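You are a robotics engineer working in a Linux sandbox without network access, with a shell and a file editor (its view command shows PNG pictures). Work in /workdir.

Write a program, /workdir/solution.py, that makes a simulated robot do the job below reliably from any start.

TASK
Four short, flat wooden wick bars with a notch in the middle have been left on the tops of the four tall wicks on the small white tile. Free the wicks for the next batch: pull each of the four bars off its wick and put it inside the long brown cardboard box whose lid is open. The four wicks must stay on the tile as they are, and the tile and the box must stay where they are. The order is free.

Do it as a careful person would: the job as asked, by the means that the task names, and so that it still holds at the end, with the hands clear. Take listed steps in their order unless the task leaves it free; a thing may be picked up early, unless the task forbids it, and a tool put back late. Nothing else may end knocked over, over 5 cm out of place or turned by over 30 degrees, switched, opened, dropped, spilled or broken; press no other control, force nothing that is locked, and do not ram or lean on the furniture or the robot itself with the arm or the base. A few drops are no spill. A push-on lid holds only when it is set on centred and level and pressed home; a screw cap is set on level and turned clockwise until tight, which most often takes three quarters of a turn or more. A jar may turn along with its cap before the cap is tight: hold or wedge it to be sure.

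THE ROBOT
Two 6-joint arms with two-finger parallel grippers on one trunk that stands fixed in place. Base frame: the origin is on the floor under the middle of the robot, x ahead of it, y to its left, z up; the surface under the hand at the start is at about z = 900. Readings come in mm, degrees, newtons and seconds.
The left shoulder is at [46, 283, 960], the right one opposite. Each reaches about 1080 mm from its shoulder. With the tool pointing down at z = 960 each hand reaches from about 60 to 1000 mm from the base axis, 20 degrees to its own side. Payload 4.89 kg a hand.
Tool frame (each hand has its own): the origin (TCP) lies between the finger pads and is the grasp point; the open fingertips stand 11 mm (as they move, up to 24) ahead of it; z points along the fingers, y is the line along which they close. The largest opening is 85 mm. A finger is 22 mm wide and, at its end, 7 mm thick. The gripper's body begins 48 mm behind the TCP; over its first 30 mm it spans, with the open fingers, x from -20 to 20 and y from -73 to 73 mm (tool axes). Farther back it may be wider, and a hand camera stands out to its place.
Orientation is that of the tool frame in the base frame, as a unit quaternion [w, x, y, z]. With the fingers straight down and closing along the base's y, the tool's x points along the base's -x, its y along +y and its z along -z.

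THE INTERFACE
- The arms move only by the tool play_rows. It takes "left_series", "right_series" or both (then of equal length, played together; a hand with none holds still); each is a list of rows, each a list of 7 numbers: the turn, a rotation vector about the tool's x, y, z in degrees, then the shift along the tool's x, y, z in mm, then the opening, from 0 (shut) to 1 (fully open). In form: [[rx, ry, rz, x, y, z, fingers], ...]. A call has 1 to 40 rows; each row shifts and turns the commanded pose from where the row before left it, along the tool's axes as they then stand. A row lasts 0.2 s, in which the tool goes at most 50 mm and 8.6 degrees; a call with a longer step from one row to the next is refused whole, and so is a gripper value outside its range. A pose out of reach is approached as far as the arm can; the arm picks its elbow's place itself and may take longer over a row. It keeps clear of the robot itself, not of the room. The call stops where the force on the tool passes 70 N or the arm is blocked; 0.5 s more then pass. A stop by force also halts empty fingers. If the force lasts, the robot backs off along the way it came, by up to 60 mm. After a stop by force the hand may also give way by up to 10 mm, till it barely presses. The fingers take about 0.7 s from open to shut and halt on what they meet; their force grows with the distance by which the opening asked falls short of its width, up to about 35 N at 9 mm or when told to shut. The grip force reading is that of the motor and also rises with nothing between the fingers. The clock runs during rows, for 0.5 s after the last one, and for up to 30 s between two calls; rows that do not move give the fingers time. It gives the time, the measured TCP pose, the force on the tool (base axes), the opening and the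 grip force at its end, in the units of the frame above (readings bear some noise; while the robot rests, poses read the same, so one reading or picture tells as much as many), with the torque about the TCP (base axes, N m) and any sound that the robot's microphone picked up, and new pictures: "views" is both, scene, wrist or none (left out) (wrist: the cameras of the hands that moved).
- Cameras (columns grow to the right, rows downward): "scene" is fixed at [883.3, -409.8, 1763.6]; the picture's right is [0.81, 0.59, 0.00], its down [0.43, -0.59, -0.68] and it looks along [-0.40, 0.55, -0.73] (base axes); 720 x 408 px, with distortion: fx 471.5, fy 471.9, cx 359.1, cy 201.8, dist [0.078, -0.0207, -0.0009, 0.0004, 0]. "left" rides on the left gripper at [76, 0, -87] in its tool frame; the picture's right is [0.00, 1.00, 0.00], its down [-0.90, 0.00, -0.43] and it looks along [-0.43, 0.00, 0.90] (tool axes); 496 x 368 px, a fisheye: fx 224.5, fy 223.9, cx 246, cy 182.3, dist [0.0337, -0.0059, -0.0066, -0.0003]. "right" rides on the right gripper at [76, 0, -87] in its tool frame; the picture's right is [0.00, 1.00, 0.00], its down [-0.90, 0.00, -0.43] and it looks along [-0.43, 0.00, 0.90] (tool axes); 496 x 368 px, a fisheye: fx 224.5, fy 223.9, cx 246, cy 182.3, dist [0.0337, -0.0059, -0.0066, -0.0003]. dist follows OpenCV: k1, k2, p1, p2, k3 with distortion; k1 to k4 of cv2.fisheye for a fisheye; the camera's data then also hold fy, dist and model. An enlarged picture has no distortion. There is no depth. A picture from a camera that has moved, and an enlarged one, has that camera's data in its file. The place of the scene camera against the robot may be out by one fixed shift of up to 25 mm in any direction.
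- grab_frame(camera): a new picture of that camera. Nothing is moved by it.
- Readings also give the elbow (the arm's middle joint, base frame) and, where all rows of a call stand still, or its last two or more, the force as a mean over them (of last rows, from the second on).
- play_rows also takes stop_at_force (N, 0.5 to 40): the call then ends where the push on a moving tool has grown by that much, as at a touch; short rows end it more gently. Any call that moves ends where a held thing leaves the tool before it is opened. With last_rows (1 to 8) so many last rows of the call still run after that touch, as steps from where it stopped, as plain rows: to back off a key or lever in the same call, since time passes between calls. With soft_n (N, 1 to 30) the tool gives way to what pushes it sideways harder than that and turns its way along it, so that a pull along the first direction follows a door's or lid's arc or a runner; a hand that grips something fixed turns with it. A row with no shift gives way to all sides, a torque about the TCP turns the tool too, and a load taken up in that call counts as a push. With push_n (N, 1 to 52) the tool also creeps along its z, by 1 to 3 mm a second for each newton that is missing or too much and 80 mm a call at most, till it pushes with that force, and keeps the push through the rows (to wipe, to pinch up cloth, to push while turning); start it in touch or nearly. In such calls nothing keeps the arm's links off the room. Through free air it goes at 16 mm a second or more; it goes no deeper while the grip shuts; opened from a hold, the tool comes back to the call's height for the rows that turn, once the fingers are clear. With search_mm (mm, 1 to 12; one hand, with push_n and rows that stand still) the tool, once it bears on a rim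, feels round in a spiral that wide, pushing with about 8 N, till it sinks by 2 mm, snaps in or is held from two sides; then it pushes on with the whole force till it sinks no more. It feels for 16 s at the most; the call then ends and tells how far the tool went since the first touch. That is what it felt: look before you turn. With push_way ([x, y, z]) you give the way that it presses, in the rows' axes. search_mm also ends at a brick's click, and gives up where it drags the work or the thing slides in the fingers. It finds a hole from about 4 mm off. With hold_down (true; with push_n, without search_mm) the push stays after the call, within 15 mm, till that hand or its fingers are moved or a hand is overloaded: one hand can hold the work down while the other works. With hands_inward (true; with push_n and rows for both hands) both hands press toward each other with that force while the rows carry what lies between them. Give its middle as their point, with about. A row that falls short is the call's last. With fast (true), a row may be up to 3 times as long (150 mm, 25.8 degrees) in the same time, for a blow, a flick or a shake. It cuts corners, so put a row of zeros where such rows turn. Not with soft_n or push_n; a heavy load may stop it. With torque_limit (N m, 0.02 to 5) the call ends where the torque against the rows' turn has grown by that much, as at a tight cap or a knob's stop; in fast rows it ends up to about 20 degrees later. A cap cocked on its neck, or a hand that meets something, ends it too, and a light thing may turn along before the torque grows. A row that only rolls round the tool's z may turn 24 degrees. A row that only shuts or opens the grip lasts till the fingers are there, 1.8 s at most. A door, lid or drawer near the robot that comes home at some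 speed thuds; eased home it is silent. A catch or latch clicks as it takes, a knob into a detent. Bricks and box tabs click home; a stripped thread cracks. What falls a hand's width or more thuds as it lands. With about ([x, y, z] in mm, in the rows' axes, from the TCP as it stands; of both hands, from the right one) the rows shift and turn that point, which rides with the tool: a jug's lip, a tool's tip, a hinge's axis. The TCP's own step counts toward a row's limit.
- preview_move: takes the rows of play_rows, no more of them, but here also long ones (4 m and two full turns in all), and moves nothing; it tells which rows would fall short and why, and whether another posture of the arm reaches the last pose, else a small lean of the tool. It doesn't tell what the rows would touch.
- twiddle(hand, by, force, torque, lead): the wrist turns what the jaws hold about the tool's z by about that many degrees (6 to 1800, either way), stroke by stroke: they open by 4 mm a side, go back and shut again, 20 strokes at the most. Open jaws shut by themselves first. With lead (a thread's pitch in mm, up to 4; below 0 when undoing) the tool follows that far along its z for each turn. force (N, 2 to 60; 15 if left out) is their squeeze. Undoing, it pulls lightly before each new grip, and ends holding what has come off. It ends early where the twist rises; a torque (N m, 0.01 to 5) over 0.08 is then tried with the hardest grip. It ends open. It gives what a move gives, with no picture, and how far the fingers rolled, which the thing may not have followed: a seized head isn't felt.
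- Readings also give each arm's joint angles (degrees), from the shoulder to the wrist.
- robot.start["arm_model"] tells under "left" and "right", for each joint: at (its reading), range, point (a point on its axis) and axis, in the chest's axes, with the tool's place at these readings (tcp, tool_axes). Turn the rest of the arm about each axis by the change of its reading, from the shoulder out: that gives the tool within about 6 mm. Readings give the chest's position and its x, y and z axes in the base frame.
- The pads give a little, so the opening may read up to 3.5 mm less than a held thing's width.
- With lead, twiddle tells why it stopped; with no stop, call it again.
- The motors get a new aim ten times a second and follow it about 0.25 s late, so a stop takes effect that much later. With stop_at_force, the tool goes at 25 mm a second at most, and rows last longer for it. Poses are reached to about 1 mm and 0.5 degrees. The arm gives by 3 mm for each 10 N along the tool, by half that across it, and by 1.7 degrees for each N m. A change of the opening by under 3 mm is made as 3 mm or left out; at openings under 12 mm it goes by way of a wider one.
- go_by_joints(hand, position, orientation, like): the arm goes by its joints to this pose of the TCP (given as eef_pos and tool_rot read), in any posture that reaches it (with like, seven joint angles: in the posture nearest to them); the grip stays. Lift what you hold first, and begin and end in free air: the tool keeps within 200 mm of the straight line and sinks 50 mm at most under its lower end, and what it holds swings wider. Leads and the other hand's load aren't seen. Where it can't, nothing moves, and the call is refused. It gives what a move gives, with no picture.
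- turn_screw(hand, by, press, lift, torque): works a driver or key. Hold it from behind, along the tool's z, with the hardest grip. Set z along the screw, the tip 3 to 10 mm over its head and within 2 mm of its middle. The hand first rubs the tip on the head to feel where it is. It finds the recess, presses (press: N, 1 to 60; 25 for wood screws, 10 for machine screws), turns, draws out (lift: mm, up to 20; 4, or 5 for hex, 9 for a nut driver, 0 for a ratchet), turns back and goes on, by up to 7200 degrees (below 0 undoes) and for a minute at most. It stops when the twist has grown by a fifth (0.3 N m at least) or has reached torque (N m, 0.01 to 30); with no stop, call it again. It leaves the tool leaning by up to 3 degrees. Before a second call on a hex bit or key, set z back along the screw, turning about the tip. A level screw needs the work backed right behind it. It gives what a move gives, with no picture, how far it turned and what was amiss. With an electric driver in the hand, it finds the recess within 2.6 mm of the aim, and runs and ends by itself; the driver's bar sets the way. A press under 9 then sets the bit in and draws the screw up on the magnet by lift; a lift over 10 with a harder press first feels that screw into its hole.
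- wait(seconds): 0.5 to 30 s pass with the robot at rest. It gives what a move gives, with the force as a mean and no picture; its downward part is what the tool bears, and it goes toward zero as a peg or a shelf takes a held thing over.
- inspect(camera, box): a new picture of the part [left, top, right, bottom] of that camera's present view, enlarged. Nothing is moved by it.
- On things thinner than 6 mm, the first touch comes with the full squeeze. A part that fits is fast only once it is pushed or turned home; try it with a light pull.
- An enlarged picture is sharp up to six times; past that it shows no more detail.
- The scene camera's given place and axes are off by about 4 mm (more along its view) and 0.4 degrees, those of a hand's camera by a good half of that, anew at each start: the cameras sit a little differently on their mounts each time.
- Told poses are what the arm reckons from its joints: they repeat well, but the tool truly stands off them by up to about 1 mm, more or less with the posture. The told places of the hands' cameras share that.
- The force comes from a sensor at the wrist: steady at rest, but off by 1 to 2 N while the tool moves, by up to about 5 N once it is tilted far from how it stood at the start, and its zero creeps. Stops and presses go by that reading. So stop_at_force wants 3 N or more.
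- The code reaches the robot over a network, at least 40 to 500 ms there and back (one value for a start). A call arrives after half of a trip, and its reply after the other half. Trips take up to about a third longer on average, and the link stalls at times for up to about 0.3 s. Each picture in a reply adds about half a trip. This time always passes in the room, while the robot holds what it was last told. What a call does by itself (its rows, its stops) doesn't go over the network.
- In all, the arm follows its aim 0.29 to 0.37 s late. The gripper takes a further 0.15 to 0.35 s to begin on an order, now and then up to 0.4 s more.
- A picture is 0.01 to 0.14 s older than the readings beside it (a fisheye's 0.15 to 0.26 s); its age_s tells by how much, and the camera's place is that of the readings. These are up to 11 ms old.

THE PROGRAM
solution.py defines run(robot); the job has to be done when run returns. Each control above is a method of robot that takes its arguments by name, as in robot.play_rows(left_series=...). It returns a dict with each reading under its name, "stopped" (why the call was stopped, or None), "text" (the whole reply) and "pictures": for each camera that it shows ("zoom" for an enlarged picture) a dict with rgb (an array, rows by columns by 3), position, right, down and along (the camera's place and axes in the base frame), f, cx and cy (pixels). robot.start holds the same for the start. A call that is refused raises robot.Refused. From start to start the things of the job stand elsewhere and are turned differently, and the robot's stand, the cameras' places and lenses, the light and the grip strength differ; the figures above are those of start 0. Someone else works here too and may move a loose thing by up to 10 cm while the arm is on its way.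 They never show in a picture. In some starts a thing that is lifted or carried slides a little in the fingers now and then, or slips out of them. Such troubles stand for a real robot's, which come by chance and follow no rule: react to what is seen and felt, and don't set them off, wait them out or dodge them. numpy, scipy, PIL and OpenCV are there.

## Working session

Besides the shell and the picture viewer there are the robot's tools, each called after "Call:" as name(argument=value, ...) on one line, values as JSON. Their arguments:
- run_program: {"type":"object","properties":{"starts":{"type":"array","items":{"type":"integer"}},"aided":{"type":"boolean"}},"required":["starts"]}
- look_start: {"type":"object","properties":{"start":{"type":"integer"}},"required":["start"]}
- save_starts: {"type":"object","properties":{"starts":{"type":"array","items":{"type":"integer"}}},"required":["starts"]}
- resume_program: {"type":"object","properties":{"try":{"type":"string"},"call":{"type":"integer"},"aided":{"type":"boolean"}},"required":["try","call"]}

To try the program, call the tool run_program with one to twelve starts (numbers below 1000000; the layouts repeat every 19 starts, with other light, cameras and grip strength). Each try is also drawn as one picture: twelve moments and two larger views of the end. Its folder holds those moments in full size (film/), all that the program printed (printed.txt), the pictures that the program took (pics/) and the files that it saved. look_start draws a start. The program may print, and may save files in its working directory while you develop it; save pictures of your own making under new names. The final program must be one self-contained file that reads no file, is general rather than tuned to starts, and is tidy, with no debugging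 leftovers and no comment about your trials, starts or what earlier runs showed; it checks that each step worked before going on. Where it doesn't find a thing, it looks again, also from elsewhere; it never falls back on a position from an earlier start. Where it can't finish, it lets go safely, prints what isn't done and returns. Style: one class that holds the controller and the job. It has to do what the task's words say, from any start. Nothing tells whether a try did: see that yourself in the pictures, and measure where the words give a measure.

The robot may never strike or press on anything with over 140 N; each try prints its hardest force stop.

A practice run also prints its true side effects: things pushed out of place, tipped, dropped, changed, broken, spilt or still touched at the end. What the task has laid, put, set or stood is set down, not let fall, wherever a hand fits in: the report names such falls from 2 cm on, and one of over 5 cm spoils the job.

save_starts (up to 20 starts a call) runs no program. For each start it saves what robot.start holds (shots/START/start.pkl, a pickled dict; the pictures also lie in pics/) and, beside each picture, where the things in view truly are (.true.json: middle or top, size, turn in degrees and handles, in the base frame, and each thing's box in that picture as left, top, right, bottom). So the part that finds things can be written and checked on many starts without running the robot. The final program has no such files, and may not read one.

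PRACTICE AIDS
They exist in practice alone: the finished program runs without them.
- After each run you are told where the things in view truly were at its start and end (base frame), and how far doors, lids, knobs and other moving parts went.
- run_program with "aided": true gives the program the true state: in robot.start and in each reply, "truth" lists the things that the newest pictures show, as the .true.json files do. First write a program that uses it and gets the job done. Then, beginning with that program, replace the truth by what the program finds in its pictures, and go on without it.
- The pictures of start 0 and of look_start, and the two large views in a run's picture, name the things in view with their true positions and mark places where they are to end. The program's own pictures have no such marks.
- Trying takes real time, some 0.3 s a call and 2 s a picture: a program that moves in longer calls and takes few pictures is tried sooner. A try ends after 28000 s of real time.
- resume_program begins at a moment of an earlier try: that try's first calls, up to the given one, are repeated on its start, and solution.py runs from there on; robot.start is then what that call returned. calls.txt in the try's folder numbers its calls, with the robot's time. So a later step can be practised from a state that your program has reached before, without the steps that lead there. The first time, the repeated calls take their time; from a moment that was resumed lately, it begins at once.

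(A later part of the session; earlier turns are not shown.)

View /workdir/pics/sc0.png

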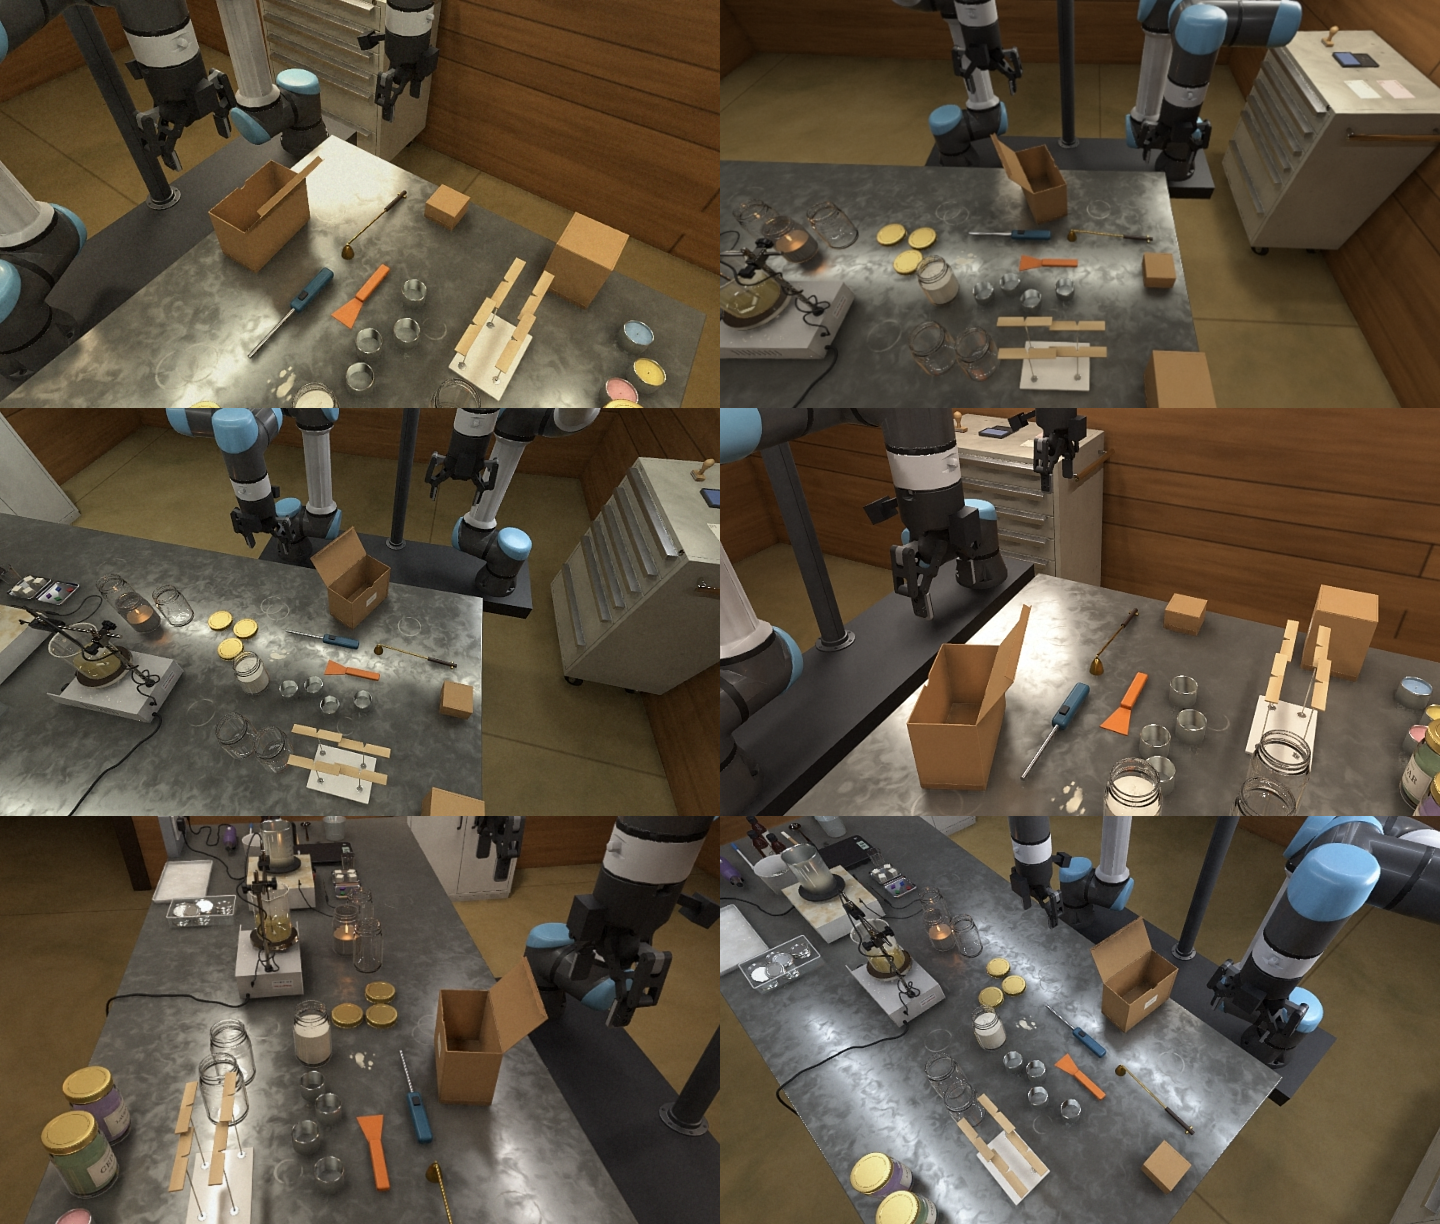

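View /workdir/pics/sc6.png

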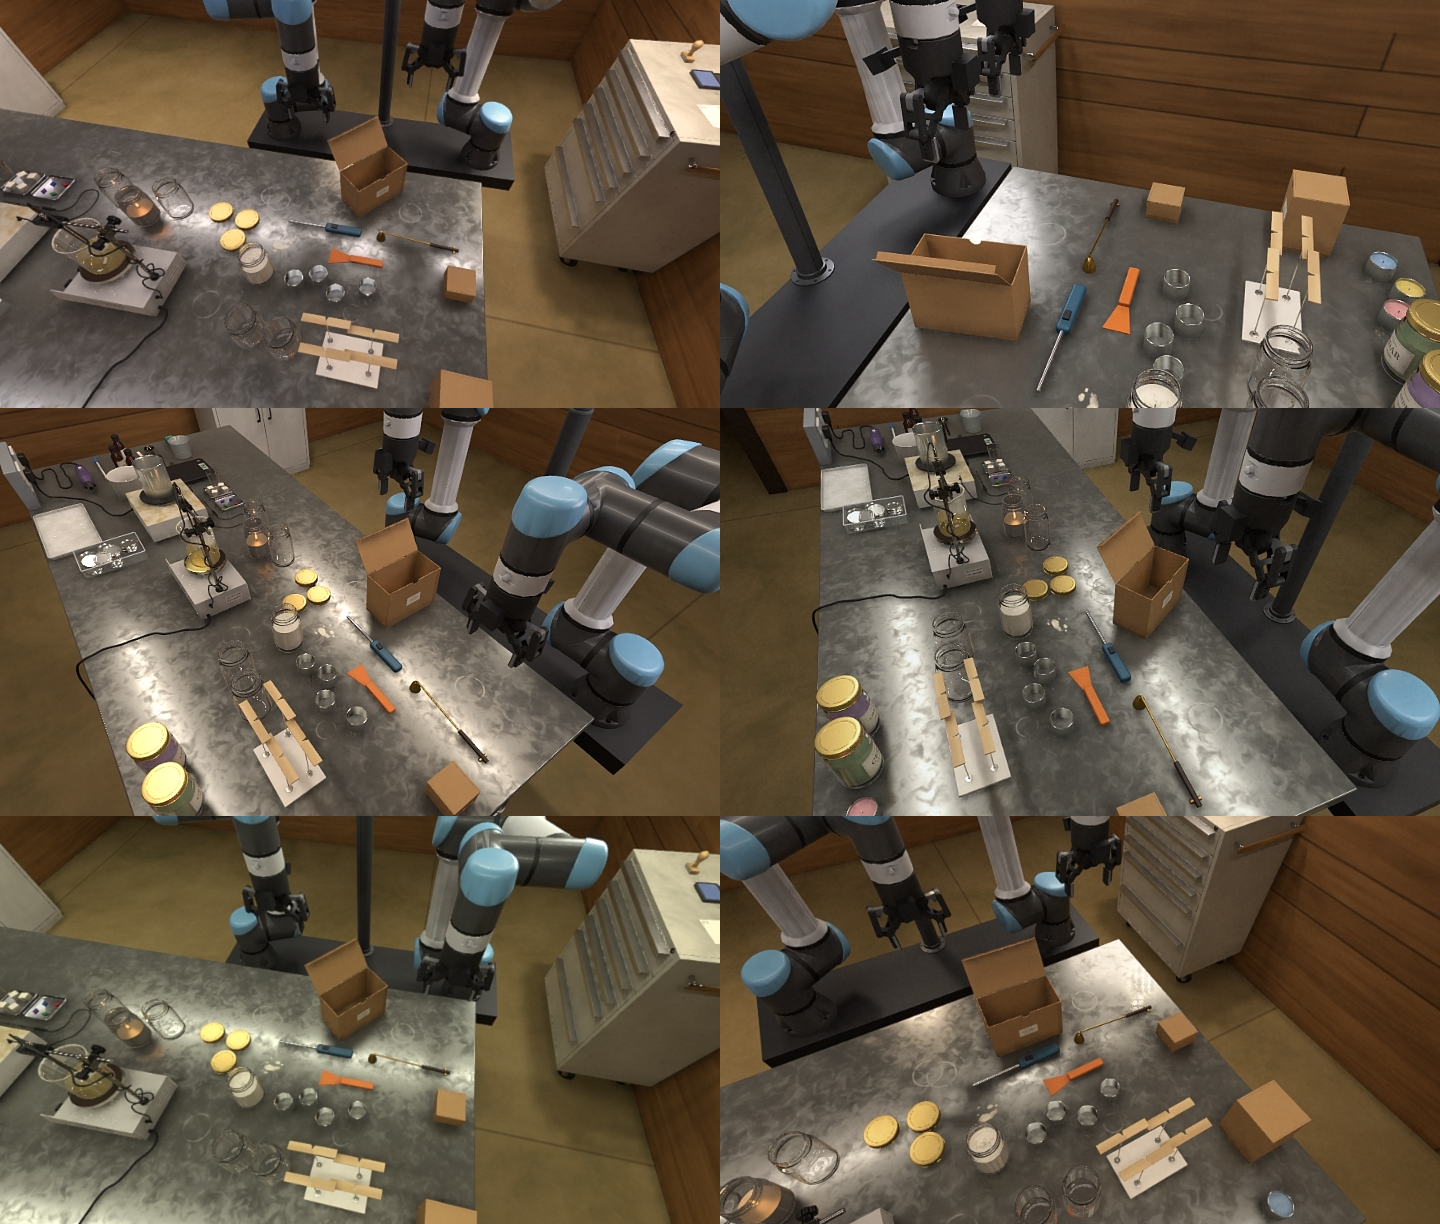

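View /workdir/pics/sc12.png

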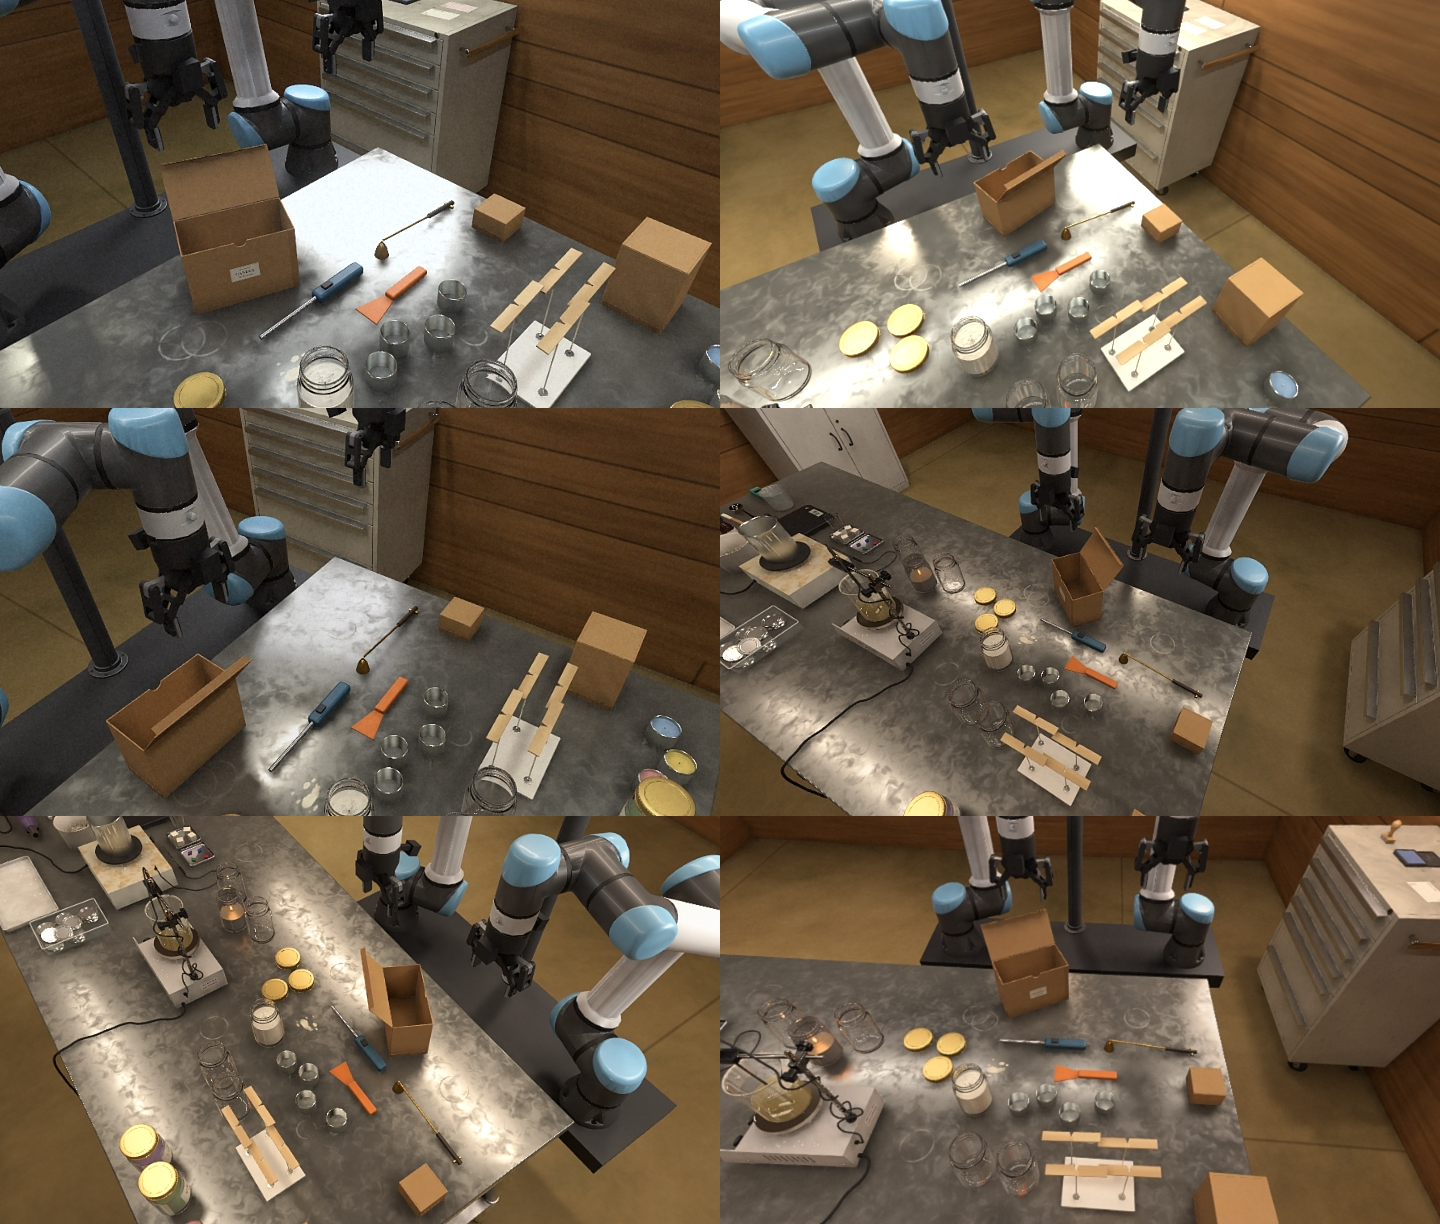

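```bash
cd /workdir; cat > solution.py <<'E'
import numpy as np, pickle
from scipy.spatial.transform import Rotation as Rot
def run(robot):
    print(robot.start.keys())
    print(robot.start['truth'])
    bars=[t for t in robot.start['truth'] if t['name']=='wooden wick bar']
    c=np.mean([b['centre'] for b in bars],0)
    b=np.array([t['box'] for t in bars])
    r=robot.inspect(camera='scene',box=[int(b[:,0].min()-20),int(b[:,1].min()-10),int(b[:,2].max()+20),min(408,int(b[:,3].max()+40))])
    print(r['text'])
    print({k:(v if k!='rgb' else v.shape) for k,v in r['pictures']['zoom'].items()})
    def go(p,R):
        q=Rot.from_matrix(R).as_quat()
        r=robot.go_by_joints(hand='left',position=list(map(float,p)),orientation=[q[3],q[0],q[1],q[2]])
        print(r['text']); return r
    D=np.diag([-1.,1,-1])
    go(c+[0,0,120],D)
    r=robot.grab_frame(camera='left'); print(r['text'])
    r=robot.inspect(camera='left',box=[146,100,346,250])
    print({k:(v if k!='rgb' else v.shape) for k,v in r['pictures']['zoom'].items()})
    print(r['truth'])
    go(c+[-30,0,60],D)
    r=robot.grab_frame(camera='left')
    r=robot.inspect(camera='left',box=[96,100,396,325])
    print(r['truth'])
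    go(c+[-150,0,0],Rot.from_euler('y',-45,degrees=True).as_matrix()@D)
    r=robot.grab_frame(camera='left')
    r=robot.inspect(camera='left',box=[96,50,396,275])
    print(r['truth'])
E
```

```text
(no output)
```

Call:
run_program(starts=[0], aided=true)

```text
start 0: the program crashed; ended at 0 s after 0 calls; force stops 0; side effects: none; picture: runs/002_start0/film.png
truly, at the start (base frame, mm): wooden wick bar middle [810.0, 11.0, 1058.0], turned -90.0 degrees; two-jar gift box middle [303.0, 25.0, 969.0], turned -88.0 degrees; wooden wick bar middle [871.0, 24.0, 1058.0], turned -90.0 degrees; wooden wick bar middle [815.0, 117.0, 1058.0], turned -90.0 degrees; wooden wick bar middle [865.0, 119.0, 1058.0], turned -90.0 degrees; two-jar gift box lid middle [384.0, 28.0, 1083.0], turned to 125.0 degrees (shut 0.0, open 125.0); small gift box lid middle [597.0, 325.0, 949.0], turned to -0.0 degrees (shut 0.0, open 125.0); candle snuffer middle [485.0, 210.0, 920.0], turned -90.0 degrees; small gift box middle [600.0, 325.0, 924.0], turned -90.0 degrees; snuffer bell middle [485.0, 90.0, 914.0], turned to 0.2 degrees (shut 0.0, open 85.0); plastic wax spatula middle [575.0, 30.0, 906.0], turned -90.0 degrees; candle tin middle [662.0, 80.0, 918.0], turned -90.0 degrees; lighter button middle [485.0, -58.0, 923.0], slid to -0.0 (shut 0.0, open 4.0); long candle lighter middle [485.0, -91.0, 910.0], turned -90.0 degrees; tabbed wick middle [815.0, 117.0, 982.0], turned -90.0 degrees; tall gift box lid middle [896.0, 315.0, 1039.0], turned to -0.0 degrees (shut 0.0, open 125.0)
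truly, at the end (base frame, mm): wooden wick bar middle [810.0, 11.0, 1058.0], turned -90.0 degrees; two-jar gift box middle [303.0, 25.0, 969.0], turned -88.0 degrees; wooden wick bar middle [871.0, 24.0, 1058.0], turned -90.0 degrees; wooden wick bar middle [815.0, 117.0, 1058.0], turned -90.0 degrees; wooden wick bar middle [865.0, 119.0, 1058.0], turned -90.0 degrees; two-jar gift box lid middle [384.0, 28.0, 1083.0], turned to 125.0 degrees (shut 0.0, open 125.0); small gift box lid middle [597.0, 325.0, 949.0], turned to -0.0 degrees (shut 0.0, open 125.0); candle snuffer middle [485.0, 210.0, 920.0], turned -90.0 degrees; small gift box middle [600.0, 325.0, 924.0], turned -90.0 degrees; snuffer bell middle [485.0, 90.0, 914.0], turned to 0.2 degrees (shut 0.0, open 85.0); plastic wax spatula middle [575.0, 30.0, 906.0], turned -90.0 degrees; candle tin middle [662.0, 80.0, 918.0], turned -90.0 degrees; lighter button middle [485.0, -58.0, 923.0], slid to -0.0 (shut 0.0, open 4.0); long candle lighter middle [485.0, -91.0, 910.0], turned -90.0 degrees; tabbed wick middle [815.0, 117.0, 982.0], turned -90.0 degrees; tall gift box lid middle [896.0, 315.0, 1039.0], turned to -0.0 degrees (shut 0.0, open 125.0)
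truly, parts that move: two-jar gift box lid turns from 0 (shut) to 125 (open) degrees: 125 at the start, 125 to 125 on the way, 125 at the end; small gift box lid turns from 0 (shut) to 125 (open) degrees: -0 at the start, -0 to -0 on the way, -0 at the end; snuffer bell turns from 0 (shut) to 85 (open) degrees: 0.2 at the start, 0.2 to 0.2 on the way, 0.2 at the end; lighter button slides from 0 (shut) to 4 (open) mm: -0 at the start, -0 to -0 on the way, -0 at the end; tall gift box lid turns from 0 (shut) to 125 (open) degrees: -0 at the start, -0 to -0 on the way, -0 at the end
': 'wooden wick bar', 'centre': [815.0, 117.0, 1058.0], 'size': [110.0, 18.0, 3.0], 'yaw': -90.0, 'tilt': 4, 'foot_top_z': [1053.0, 1064.0]}, {'name': 'wooden wick bar', 'centre': [865.0, 119.0, 1058.0], 'size': [110.0, 18.0, 3.0], 'yaw': -90.0, 'tilt': 5, 'foot_top_z': [1052.0, 1064.0]}, {'name': 'two-jar gift box lid', 'centre': [384.0, 28.0, 1083.0], 'handles': [[410.0, 30.0, 1120.0]], 'moves': 'turns', 'axis': [-0.04, 1.0, 0.0], 'pivot': [353.0, 27.0, 1039.0], 'now': 125.0, 'shut_open': [0.0, 125.0]}, {'name': 'small gift box lid', 'centre': [597.0, 325.0, 949.0], 'handles': [[564.0, 325.0, 949.0]], 'moves': 'turns', 'axis': [0.0, 1.0, 0.0], 'pivot': [638.0, 325.0, 949.0], 'now': -0.0, 'shut_open': [0.0, 125.0]}, {'name': 'candle snuffer', 'centre': [485.0, 210.0, 920.0], 'size': [232.0, 22.0, 38.0], 'yaw': -90.0, 'tilt': 0, 'foot_top_z': [900.0, 939.0]}, {'name': 'small gift box', 'centre': [600.0, 325.0, 924.0], 'size': [75.0, 75.0, 48.0], 'yaw': -90.0, 'tilt': 0, 'foot_top_z': [900.0, 948.0]}, {'name': 'snuffer bell', 'centre': [485.0, 90.0, 914.0], 'moves': 'turns', 'axis': [1.0, 0.0, 0.0], 'pivot': [485.0, 90.0, 936.0], 'now': 0.2, 'shut_open': [0.0, 85.0]}, {'name': 'plastic wax spatula',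 'centre': [575.0, 30.0, 906.0], 'size': [160.0, 52.0, 12.0], 'yaw': -90.0, 'tilt': 0, 'foot_top_z': [900.0, 912.0]}, {'name': 'candle tin', 'centre': [662.0, 80.0, 918.0], 'size': [49.0, 49.0, 36.0], 'yaw': -90.0, 'tilt': 0, 'foot_top_z': [900.0, 936.0]}, {'name': 'lighter button', 'centre': [485.0, -58.0, 923.0], 'moves': 'slides', 'axis': [0.0, 0.0, -1.0], 'now': -0.0, 'shut_open': [0.0, 4.0]}, {'name': 'long candle lighter', 'centre': [485.0, -91.0, 910.0], 'size': [238.0, 28.0, 20.0], 'yaw': -90.0, 'tilt': 0, 'foot_top_z': [900.0, 920.0]}, {'name': 'tabbed wick', 'centre': [815.0, 117.0, 982.0], 'size': [15.0, 15.0, 150.0], 'yaw': -90.0, 'tilt': 0, 'foot_top_z': [907.0, 1057.0]}, {'name': 'tall gift box lid', 'centre': [896.0, 315.0, 1039.0], 'handles': [[851.0, 315.0, 1039.0]], 'moves': 'turns', 'axis': [0.0, 1.0, 0.0], 'pivot': [950.0, 315.0, 1039.0], 'now': -0.0, 'shut_open': [0.0, 125.0]}]
Traceback (most recent call last):
  File "solution.py", line 8, in run
    b=np.array([t['box'] for t in bars])
                ~^^^^^^^
KeyError: 'box'
```

```bash
cd /workdir; python3 - <<'E'
s=open('solution.py').read()
s=s.replace("    print(robot.start['truth'])\n","")
s=s.replace("    b=np.array([t['box'] for t in bars])\n","")
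s=s.replace("[int(b[:,0].min()-20),int(b[:,1].min()-10),int(b[:,2].max()+20),min(408,int(b[:,3].max()+40))]","[430,250,580,400]")
s=s.replace("print(r['truth'])","print([t for t in r['truth'] if 'wick' in t['name'] or 'tile' in t['name']])")
open('solution.py','w').write(s)
E
```

```text
(no output)
```

Call:
run_program(starts=[0], aided=true)

```text
start 0: the program crashed; ended at 1 s after 2 calls; force stops 0; side effects: none; picture: runs/003_start0/film.png
truly, at the start (base frame, mm): wooden wick bar middle [810.0, 11.0, 1058.0], turned -90.0 degrees; two-jar gift box middle [303.0, 25.0, 969.0], turned -88.0 degrees; wooden wick bar middle [871.0, 24.0, 1058.0], turned -90.0 degrees; wooden wick bar middle [815.0, 117.0, 1058.0], turned -90.0 degrees; wooden wick bar middle [865.0, 119.0, 1058.0], turned -90.0 degrees; two-jar gift box lid middle [384.0, 28.0, 1083.0], turned to 125.0 degrees (shut 0.0, open 125.0); small gift box lid middle [597.0, 325.0, 949.0], turned to -0.0 degrees (shut 0.0, open 125.0); candle snuffer middle [485.0, 210.0, 920.0], turned -90.0 degrees; small gift box middle [600.0, 325.0, 924.0], turned -90.0 degrees; snuffer bell middle [485.0, 90.0, 914.0], turned to 0.2 degrees (shut 0.0, open 85.0); plastic wax spatula middle [575.0, 30.0, 906.0], turned -90.0 degrees; candle tin middle [662.0, 80.0, 918.0], turned -90.0 degrees; lighter button middle [485.0, -58.0, 923.0], slid to -0.0 (shut 0.0, open 4.0); long candle lighter middle [485.0, -91.0, 910.0], turned -90.0 degrees; tabbed wick middle [815.0, 117.0, 982.0], turned -90.0 degrees; tall gift box lid middle [896.0, 315.0, 1039.0], turned to -0.0 degrees (shut 0.0, open 125.0)
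truly, at the end (base frame, mm): wooden wick bar middle [810.0, 11.0, 1058.0], turned -90.0 degrees; two-jar gift box middle [303.0, 25.0, 969.0], turned -88.0 degrees; wooden wick bar middle [871.0, 24.0, 1058.0], turned -90.0 degrees; wooden wick bar middle [815.0, 117.0, 1058.0], turned -90.0 degrees; wooden wick bar middle [865.0, 119.0, 1058.0], turned -90.0 degrees; two-jar gift box lid middle [384.0, 28.0, 1083.0], turned to 125.0 degrees (shut 0.0, open 125.0); small gift box lid middle [597.0, 325.0, 949.0], turned to -0.0 degrees (shut 0.0, open 125.0); candle snuffer middle [485.0, 210.0, 920.0], turned -90.0 degrees; small gift box middle [600.0, 325.0, 924.0], turned -90.0 degrees; snuffer bell middle [485.0, 90.0, 914.0], turned to 0.2 degrees (shut 0.0, open 85.0); plastic wax spatula middle [575.0, 30.0, 906.0], turned -90.0 degrees; candle tin middle [662.0, 80.0, 918.0], turned -90.0 degrees; lighter button middle [485.0, -58.0, 923.0], slid to -0.0 (shut 0.0, open 4.0); long candle lighter middle [485.0, -91.0, 910.0], turned -90.0 degrees; tabbed wick middle [815.0, 117.0, 982.0], turned -90.0 degrees; tall gift box lid middle [896.0, 315.0, 1039.0], turned to -0.0 degrees (shut 0.0, open 125.0)
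truly, parts that move: two-jar gift box lid turns from 0 (shut) to 125 (open) degrees: 125 at the start, 125 to 125 on the way, 125 at the end; small gift box lid turns from 0 (shut) to 125 (open) degrees: -0 at the start, -0 to -0 on the way, -0 at the end; snuffer bell turns from 0 (shut) to 85 (open) degrees: 0.2 at the start, 0.2 to 0.2 on the way, 0.2 at the end; lighter button slides from 0 (shut) to 4 (open) mm: -0 at the start, -0 to -0 on the way, -0 at the end; tall gift box lid turns from 0 (shut) to 125 (open) degrees: -0 at the start, -0 to -0 on the way, -0 at the end
dict_keys(['stopped', 'text', 'clock', 'left_eef_pos', 'left_tool_rot', 'left_force', 'left_torque', 'left_finger_gap', 'left_gripper_force', 'left_joint angles', 'left_elbow', 'right_eef_pos', 'right_tool_rot', 'right_force', 'right_torque', 'right_finger_gap', 'right_gripper_force', 'right_joint angles', 'right_elbow', 'chest position', 'chest axes', 'truth', 'pictures', 'arm_model'])
2.78 times; it has an f, cx and cy of its own
{'position': array([ 883.3, -409.8, 1763.6]), 'right': array([0.8073, 0.5902, 0.    ]), 'down': array([ 0.4334, -0.5929, -0.6787]), 'along': array([-0.4006,  0.5479, -0.7344]), 'f': 1310.9, 'cx': -39.3, 'cy': -132.1, 'age_s': 0.09, 'rgb': (411, 720, 3)}
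Traceback (most recent call last):
  File "solution.py", line 15, in run
    go(c+[0,0,120],D)
    ~~^^^^^^^^^^^^^^^
  File "solution.py", line 12, in go
    r=robot.go_by_joints(hand='left',position=list(map(float,p)),orientation=[q[3],q[0],q[1],q[2]])
Refused: it found no way there; nothing moved
```

```bash
cd /workdir; ls -R runs/003_start0; cat runs/003_start0/calls.txt
```

```text
runs/003_start0:
calls.txt
film
film.png
pics
printed.txt
solution.py

runs/003_start0/film:
00_0s.png
01_0s.png
02_0s.png
03_0s.png
04_0s.png
05_0s.png
06_1s.png
07_1s.png
08_1s.png
09_1s.png
10_1s.png
11_1s.png

runs/003_start0/pics:
000_left.json
000_left.png
000_right.json
000_right.png
000_scene.json
000_scene.png
001_zoom.json
001_zoom.png
1 0.1 s inspect
```

View /workdir/runs/003_start0/pics/001_zoom.png

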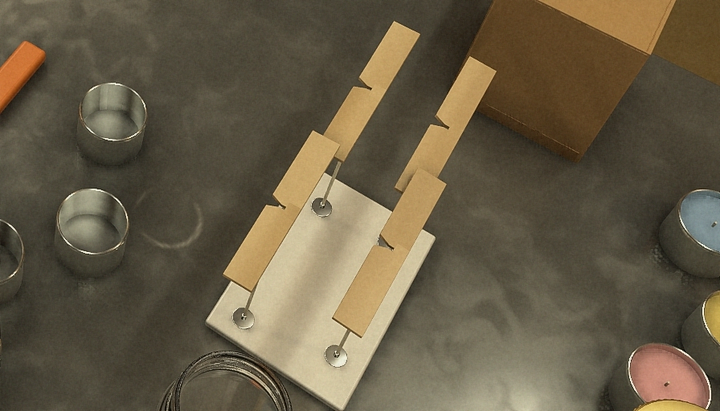

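View /workdir/runs/003_start0/film.png

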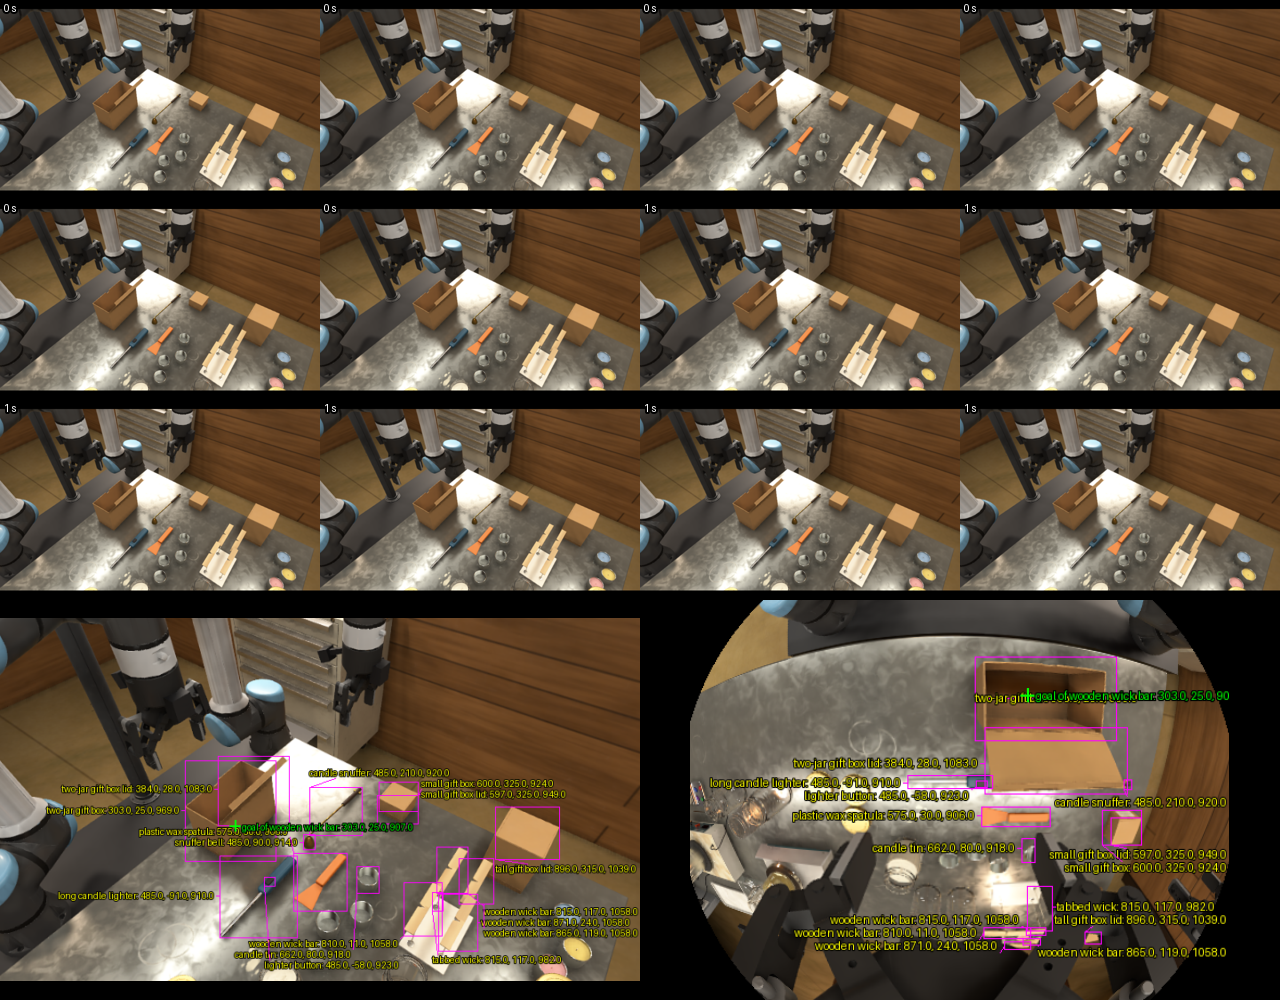

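Call:
run_program(starts=[0], aided=true)

```text
start 0: the program ran to its end; ended at 57 s after 49 calls; force stops 0; side effects: none; picture: runs/004_start0/film.png
truly, at the start (base frame, mm): wooden wick bar middle [810.0, 11.0, 1058.0], turned -90.0 degrees; two-jar gift box middle [303.0, 25.0, 969.0], turned -88.0 degrees; wooden wick bar middle [871.0, 24.0, 1058.0], turned -90.0 degrees; wooden wick bar middle [815.0, 117.0, 1058.0], turned -90.0 degrees; wooden wick bar middle [865.0, 119.0, 1058.0], turned -90.0 degrees; two-jar gift box lid middle [384.0, 28.0, 1083.0], turned to 125.0 degrees (shut 0.0, open 125.0); small gift box lid middle [597.0, 325.0, 949.0], turned to -0.0 degrees (shut 0.0, open 125.0); candle snuffer middle [485.0, 210.0, 920.0], turned -90.0 degrees; small gift box middle [600.0, 325.0, 924.0], turned -90.0 degrees; snuffer bell middle [485.0, 90.0, 914.0], turned to 0.2 degrees (shut 0.0, open 85.0); plastic wax spatula middle [575.0, 30.0, 906.0], turned -90.0 degrees; candle tin middle [662.0, 80.0, 918.0], turned -90.0 degrees; lighter button middle [485.0, -58.0, 923.0], slid to -0.0 (shut 0.0, open 4.0); long candle lighter middle [485.0, -91.0, 910.0], turned -90.0 degrees; tabbed wick middle [815.0, 117.0, 982.0], turned -90.0 degrees; tall gift box lid middle [896.0, 315.0, 1039.0], turned to -0.0 degrees (shut 0.0, open 125.0)
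truly, at the end (base frame, mm): wooden wick bar middle [810.0, 11.0, 1058.0], turned -90.0 degrees; two-jar gift box middle [303.0, 25.0, 969.0], turned -88.0 degrees; wooden wick bar middle [871.0, 24.0, 1058.0], turned -90.0 degrees; wooden wick bar middle [815.0, 117.0, 1058.0], turned -90.0 degrees; wooden wick bar middle [865.0, 119.0, 1058.0], turned -90.0 degrees; two-jar gift box lid middle [384.0, 28.0, 1083.0], turned to 125.0 degrees (shut 0.0, open 125.0); candle tin middle [662.0, 80.0, 918.0], turned -90.0 degrees; tabbed wick middle [815.0, 117.0, 982.0], turned -90.0 degrees; plastic wax spatula middle [575.0, 30.0, 906.0], turned -90.0 degrees; snuffer bell middle [485.0, 89.0, 914.0], turned to 0.1 degrees (shut 0.0, open 85.0); tabbed wick middle [810.0, 11.0, 982.0], turned -90.0 degrees; candle tin middle [697.0, -2.0, 918.0], turned -90.0 degrees; large star knob middle [726.0, -468.0, 1188.0], turned to 0.0 degrees (shut 0.0, open 180.0); boss head middle [756.0, -463.0, 1183.0], slid to 40.0 (shut 40.0, open 60.0); small gift box lid middle [597.0, 325.0, 949.0], turned to -0.0 degrees (shut 0.0, open 125.0); candle tin middle [652.0, -62.0, 918.0], turned -90.0 degrees
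truly, parts that move: two-jar gift box lid turns from 0 (shut) to 125 (open) degrees: 125 at the start, 125 to 125 on the way, 125 at the end; small gift box lid turns from 0 (shut) to 125 (open) degrees: -0 at the start, -0 to -0 on the way, -0 at the end; snuffer bell turns from 0 (shut) to 85 (open) degrees: 0.2 at the start, 0.1 to 0.2 on the way, 0.1 at the end; lighter button slides from 0 (shut) to 4 (open) mm: -0 at the start, -0 to -0 on the way, -0 at the end; tall gift box lid turns from 0 (shut) to 125 (open) degrees: -0 at the start, -0 to -0 on the way, -0 at the end; large star knob turns from 0 (shut) to 180 (open) degrees: 0 at the start, 0 to 0 on the way, 0 at the end; boss head slides from 40 (shut) to 60 (open) mm: 40 at the start, 40 to 40 on the way, 40 at the end
.4]  
go left [ 600  100 1250] err [0.6 0.5 0. ] 0.4 F [1.3, 1.4, -2.8] T [-0.18, -0.19, -0.1] gap 85.1 0.2 q [24.9, 0.7, 0.0, 93.7, 136.3, 107.2, 18.5]  
[ 687.99  -142.679 1361.351]
go right [ 688.  -142.7 1361.4] err [ 0.1 -0.3  0.1] 0.2 F [-1.0, 0.4, -0.8] T [-0.12, -0.17, 0.02] gap 85.1 0.0 q [27.3, 29.7, 0.0, 33.0, 72.3, 136.5, 77.1]  
go right [ 688.  -142.7 1361.4] err [-0.1 -0.3  0.2] 0.3 F [-1.4, 0.2, -0.2] T [-0.07, -0.17, 0.06] gap 85.1 0.0 q [27.3, 30.0, 0.0, 32.4, 71.7, 136.6, 77.0]  
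grip 1 F [-1.3, 0.1, -0.2] T [-0.05, -0.18, 0.06] gap 85.1 0.0 
go right [ 688.  -142.7 1361.4] err [-0.3 -0.   0.2] 0.1 F [-1.8, 0.1, -0.6] T [-0.1, -0.21, 0.11] gap 85.1 0.2 q [27.3, 29.8, 0.0, 32.8, 72.1, 136.4, -12.9]  
go right [ 688.  -142.7 1361.4] err [-0.2 -0.   0. ] 0.1 F [-1.9, 0.0, -0.8] T [-0.1, -0.22, 0.11] gap 85.1 0.1 q [27.3, 29.8, 0.0, 32.8, 72.1, 136.4, -12.9]  
grip 1 F [-1.9, 0.0, -0.9] T [-0.11, -0.23, 0.12] gap 85.1 0.0 
go right [ 688.  -142.7 1361.4] err [ 0.1  0.6 -0.2] 0.2 F [-1.7, -0.1, 0.2] T [0.0, -0.18, 0.1] gap 17.0 0.0 q [27.4, 30.2, 0.0, 32.1, 71.3, 136.6, 77.5]  
go right [ 688.  -142.7 1361.4] err [ 0.7 -0.2 -0.1] 0.3 F [-1.5, 0.0, -0.1] T [-0.06, -0.18, 0.09] gap 17.0 0.1 q [27.3, 30.2, 0.0, 32.1, 71.4, 136.5, 77.3]  
grip 0.21 F [-1.7, -0.1, 0.3] T [-0.01, -0.17, 0.11] gap 17.0 0.1 
go right [ 688.  -142.7 1361.4] err [ 0.2 -0.4  0.1] 0.4 F [-1.9, 0.0, -0.4] T [-0.07, -0.21, 0.1] gap 17.0 0.1 q [27.3, 29.5, 0.0, 33.5, 72.7, 136.7, -13.3]  
go right [ 688.  -142.7 1361.4] err [ 0.3 -0.3  0. ] 0.3 F [-1.8, -0.3, -0.5] T [-0.05, -0.22, 0.11] gap 17.0 0.0 q [27.3, 29.5, 0.0, 33.4, 72.7, 136.7, -13.2]  
grip 0.21 F [-1.8, 0.0, -0.4] T [-0.06, -0.22, 0.09] gap 17.0 0.1 
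go right [ 688.  -142.7 1361.4] err [-0.4  0.1  0.4] 0.5 F [-1.5, 0.2, -0.4] T [-0.07, -0.19, 0.07] gap 0.0 25.5 q [27.3, 29.8, 0.0, 32.7, 72.0, 136.3, 77.4]  
go right [ 688.  -142.7 1361.4] err [-0.5  0.2 -0.6] 0.3 F [-1.5, 0.1, -0.1] T [-0.05, -0.16, 0.07] gap 0.0 25.3 q [27.3, 30.1, 0.0, 32.3, 71.4, 136.3, 77.3]  
grip 0.0 F [-1.3, 0.0, -0.6] T [-0.08, -0.18, 0.08] gap 0.0 24.8 
go right [ 688.  -142.7 1361.4] err [ 0.7  0.1 -0.2] 0.5 F [-1.9, -0.1, -0.9] T [-0.1, -0.25, 0.11] gap 0.0 25.2 q [27.3, 29.6, 0.0, 33.4, 72.8, 136.8, -13.4]  
go right [ 688.  -142.7 1361.4] err [-0.2 -0.3  0.2] 0.3 F [-2.0, -0.1, -0.4] T [-0.05, -0.25, 0.13] gap 0.0 25.2 q [27.2, 30.0, 0.0, 32.3, 71.5, 136.4, -12.6]  
grip 0.0 F [-1.7, 0.0, -0.7] T [-0.08, -0.22, 0.09] gap 0.0 25.1
```

```bash
cd /workdir/runs/004_start0; head -70 printed.txt; ls pics | grep png
```

```text
go left [ 740.2   67.8 1158. ] err [-0.5  0.5  0.5] 0.3 F [1.5, 2.5, -2.3] T [-0.3, -0.13, -0.2] gap 85.1 0.1 q [22.1, 20.7, 0.0, 83.4, 146.7, 105.3, 16.0]  
clock: 2.4
left_eef_pos: [739.8, 68.2, 1158.5]
left_tool_rot: [0.381, 0.0, 0.925, -0.001]
left_force: [1.5, 2.5, -2.3]
left_torque: [-0.3, -0.13, -0.2]
left_finger_gap: 85.1
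left_gripper_force: 0.1
left_joint angles: [22.1, 20.7, 0.0, 83.4, 146.7, 105.3, 16.0]
left_elbow: [196.0, 357.2, 1357.9]
right_eef_pos: [372.4, -109.1, 1295.8]
right_tool_rot: [0.001, 0.0, 1.0, 0.0]
right_force: [-0.1, 0.5, -0.1]
right_torque: [-0.06, -0.03, -0.01]
right_finger_gap: 85.1
right_gripper_force: 0.0
right_joint angles: [27.2, -5.5, 0.0, 72.3, 66.8, 90.0, 27.2]
right_elbow: [21.0, -431.9, 1383.0]
left joints allow a turn about the tool's z of: [190.0, -160.0]
chest position: [0.0, -0.1, 959.9]
chest axes: [[1.0, -0.0001, 0.0], [0.0001, 1.0, 0.0], [0.0, 0.0, 1.0]]
go left [ 740.2   67.8 1158. ] err [ 0.4 -0.3 -0.9] 0.5 F [1.2, 2.1, -2.2] T [-0.24, -0.15, -0.15] gap 85.1 0.0 q [22.3, 20.9, 0.0, 83.6, 147.7, 105.8, 15.9]  
    wooden wick bar [810.0, 11.0, 1058.0] -90.0 5 [1052.0, 1064.0]
    two-jar gift box [303.0, 25.0, 969.0] -88.0 0 [900.0, 1038.0]
    wooden wick bar [871.0, 24.0, 1058.0] -90.0 7 [1051.0, 1065.0]
    wooden wick bar [815.0, 117.0, 1058.0] -90.0 4 [1053.0, 1064.0]
    wooden wick bar [865.0, 119.0, 1058.0] -90.0 5 [1052.0, 1064.0]
    tabbed wick [810.0, 11.0, 982.0] -90.0 0 [907.0, 1057.0]
    tabbed wick [815.0, 117.0, 982.0] -90.0 0 [907.0, 1057.0]
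    tabbed wick [865.0, 119.0, 982.0] -90.0 0 [907.0, 1057.0]
    tabbed wick [870.0, 25.0, 982.0] -90.0 0 [907.0, 1057.0]
    wick tile [840.0, 70.0, 903.0] -90.0 0 [900.0, 907.0]
go left [ 740.2   67.8 1008. ] err [ 1.   0.2 32.5] 7.3 F [2.5, 3.4, -4.7] T [-0.14, -0.65, -0.4] gap 85.1 0.1 q [24.7, 39.2, 0.0, 99.4, 215.0, 114.1, 6.0] stopped in row 6 (left hand): the arm was blocked (forearm on something outside); the commanded pose is now the measured one 
    wooden wick bar [810.0, 11.0, 1058.0] -90.0 5 [1052.0, 1064.0]
    two-jar gift box [303.0, 25.0, 969.0] -88.0 0 [900.0, 1038.0]
    wooden wick bar [871.0, 24.0, 1058.0] -90.0 7 [1051.0, 1065.0]
    wooden wick bar [815.0, 117.0, 1058.0] -90.0 4 [1053.0, 1064.0]
    wooden wick bar [865.0, 119.0, 1058.0] -90.0 5 [1052.0, 1064.0]
    tabbed wick [810.0, 11.0, 982.0] -90.0 0 [907.0, 1057.0]
    tabbed wick [815.0, 117.0, 982.0] -90.0 0 [907.0, 1057.0]
    tabbed wick [865.0, 119.0, 982.0] -90.0 0 [907.0, 1057.0]
    tabbed wick [870.0, 25.0, 982.0] -90.0 0 [907.0, 1057.0]
    wick tile [840.0, 70.0, 903.0] -90.0 0 [900.0, 907.0]
    wooden wick bar [810.0, 11.0, 1058.0] -90.0 5 [1052.0, 1064.0]
    two-jar gift box [303.0, 25.0, 969.0] -88.0 0 [900.0, 1038.0]
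    wooden wick bar [871.0, 24.0, 1058.0] -90.0 7 [1051.0, 1065.0]
    wooden wick bar [815.0, 117.0, 1058.0] -90.0 4 [1053.0, 1064.0]
    wooden wick bar [865.0, 119.0, 1058.0] -90.0 5 [1052.0, 1064.0]
    tabbed wick [810.0, 11.0, 982.0] -90.0 0 [907.0, 1057.0]
    tabbed wick [815.0, 117.0, 982.0] -90.0 0 [907.0, 1057.0]
    tabbed wick [865.0, 119.0, 982.0] -90.0 0 [907.0, 1057.0]
    tabbed wick [870.0, 25.0, 982.0] -90.0 0 [907.0, 1057.0]
    wick tile [840.0, 70.0, 903.0] -90.0 0 [900.0, 907.0]
go left [ 740.2   67.8 1158. ] err [-0.2 -0.2 -0.4] 0.3 F [2.5, 3.2, -5.9] T [-0.06, -0.88, -0.39] gap 85.1 0.0 q [25.0, 32.2, 0.0, 95.4, 212.0, 114.9, 2.3]  
go left [ 740.2   67.8 1158. ] err [-0.  -0.2 -0.5] 0.4 F [2.7, 3.5, -5.3] T [-0.05, -0.79, -0.43] gap 85.1 0.1 q [25.0, 32.6, 0.0, 95.3, 212.9, 114.9, 2.1]  
go left [ 810.2   67.8 1108. ] err [ 0.5 -0.3  0.5] 0.4 F [1.4, 1.7, -2.7] T [-0.21, -0.18, -0.12] gap 85.1 0.0 q [20.0, 30.8, 0.0, 76.2, 150.2, 104.1, 14.7]  
go left [ 810.2   67.8 1108. ] err [ 0.   0.7 -0.8] 0.3 F [1.5, 1.8, -2.4] T [-0.21, -0.14, -0.13] gap 85.1 0.0 q [19.8, 30.6, 0.0, 76.7, 150.6, 103.6, 14.1]  
    wooden wick bar [810.0, 11.0, 1058.0] -90.0 5 [1052.0, 1064.0]
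    two-jar gift box [303.0, 25.0, 969.0] -88.0 0 [900.0, 1038.0]
    wooden wick bar [871.0, 24.0, 1058.0] -90.0 7 [1051.0, 1065.0]
    wooden wick bar [815.0, 117.0, 1058.0] -90.0 4 [1053.0, 1064.0]
    wooden wick bar [865.0, 119.0, 1058.0] -90.0 5 [1052.0, 1064.0]
    tabbed wick [815.0, 117.0, 982.0] -90.0 0 [907.0, 1057.0]
    tabbed wick [810.0, 11.0, 982.0] -90.0 0 [907.0, 1057.0]
    tabbed wick [870.0, 25.0, 982.0] -90.0 0 [907.0, 1057.0]
    tabbed wick [865.0, 119.0, 982.0] -90.0 0 [907.0, 1057.0]
    wick tile [840.0, 70.0, 903.0] -90.0 0 [900.0, 907.0]
go left [ 600  100 1250] err [ 0.  -1.   1.1] 0.2 F [1.6, 2.2, -3.1] T [-0.26, -0.2, -0.19] gap 85.1 0.1 q [25.2, 0.7, 0.0, 93.8, 136.8, 107.7, 18.4]  
go left [ 600  100 1250] err [0.6 0.5 0. ] 0.4 F [1.3, 1.4, -2.8] T [-0.18, -0.19, -0.1] gap 85.1 0.2 q [24.9, 0.7, 0.0, 93.7, 136.3, 107.2, 18.5]  
[ 687.99  -142.679 1361.351]
000_left.png
000_right.png
000_scene.png
003_left.png
004_zoom.png
007_left.png
008_zoom.png
009_left.png
010_zoom.png
016_left.png
017_zoom.png
018_left.png
019_zoom.png
020_left.png
021_zoom.png
022_left.png
023_zoom.png
024_left.png
025_zoom.png
033_zoom.png
038_zoom.png
043_zoom.png
048_zoom.png
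053_zoom.png
058_zoom.png
```

```bash
cd /workdir; cat > dev/mont.py <<'E'
import sys
from PIL import Image, ImageDraw
out=sys.argv[1]; cols=int(sys.argv[2]); fs=sys.argv[3:]
ims=[Image.open(f).convert('RGB') for f in fs]
w=max(i.width for i in ims); h=max(i.height for i in ims)
im=Image.new('RGB',(w*cols,h*((len(ims)+cols-1)//cols)))
for k,(i,f) in enumerate(zip(ims,fs)):
    ImageDraw.Draw(i).text((3,3),'/'.join(f.split('/')[-3:]),fill=(0,255,255))
    im.paste(i,(w*(k%cols),h*(k//cols)))
if im.width>1600: im=im.resize((1600,im.height*1600//im.width),Image.LANCZOS)
im.save(out)
E
P=runs/004_start0/pics; python3 dev/mont.py pics/m1.png 3 $P/003_left.png $P/004_zoom.png $P/007_left.png $P/008_zoom.png $P/010_zoom.png $P/016_left.png $P/017_zoom.png $P/019_zoom.png $P/021_zoom.png; python3 dev/mont.py pics/m2.png 2 $P/0{33,38,43,48,53,58}_zoom.png
```

```text
(no output)
```

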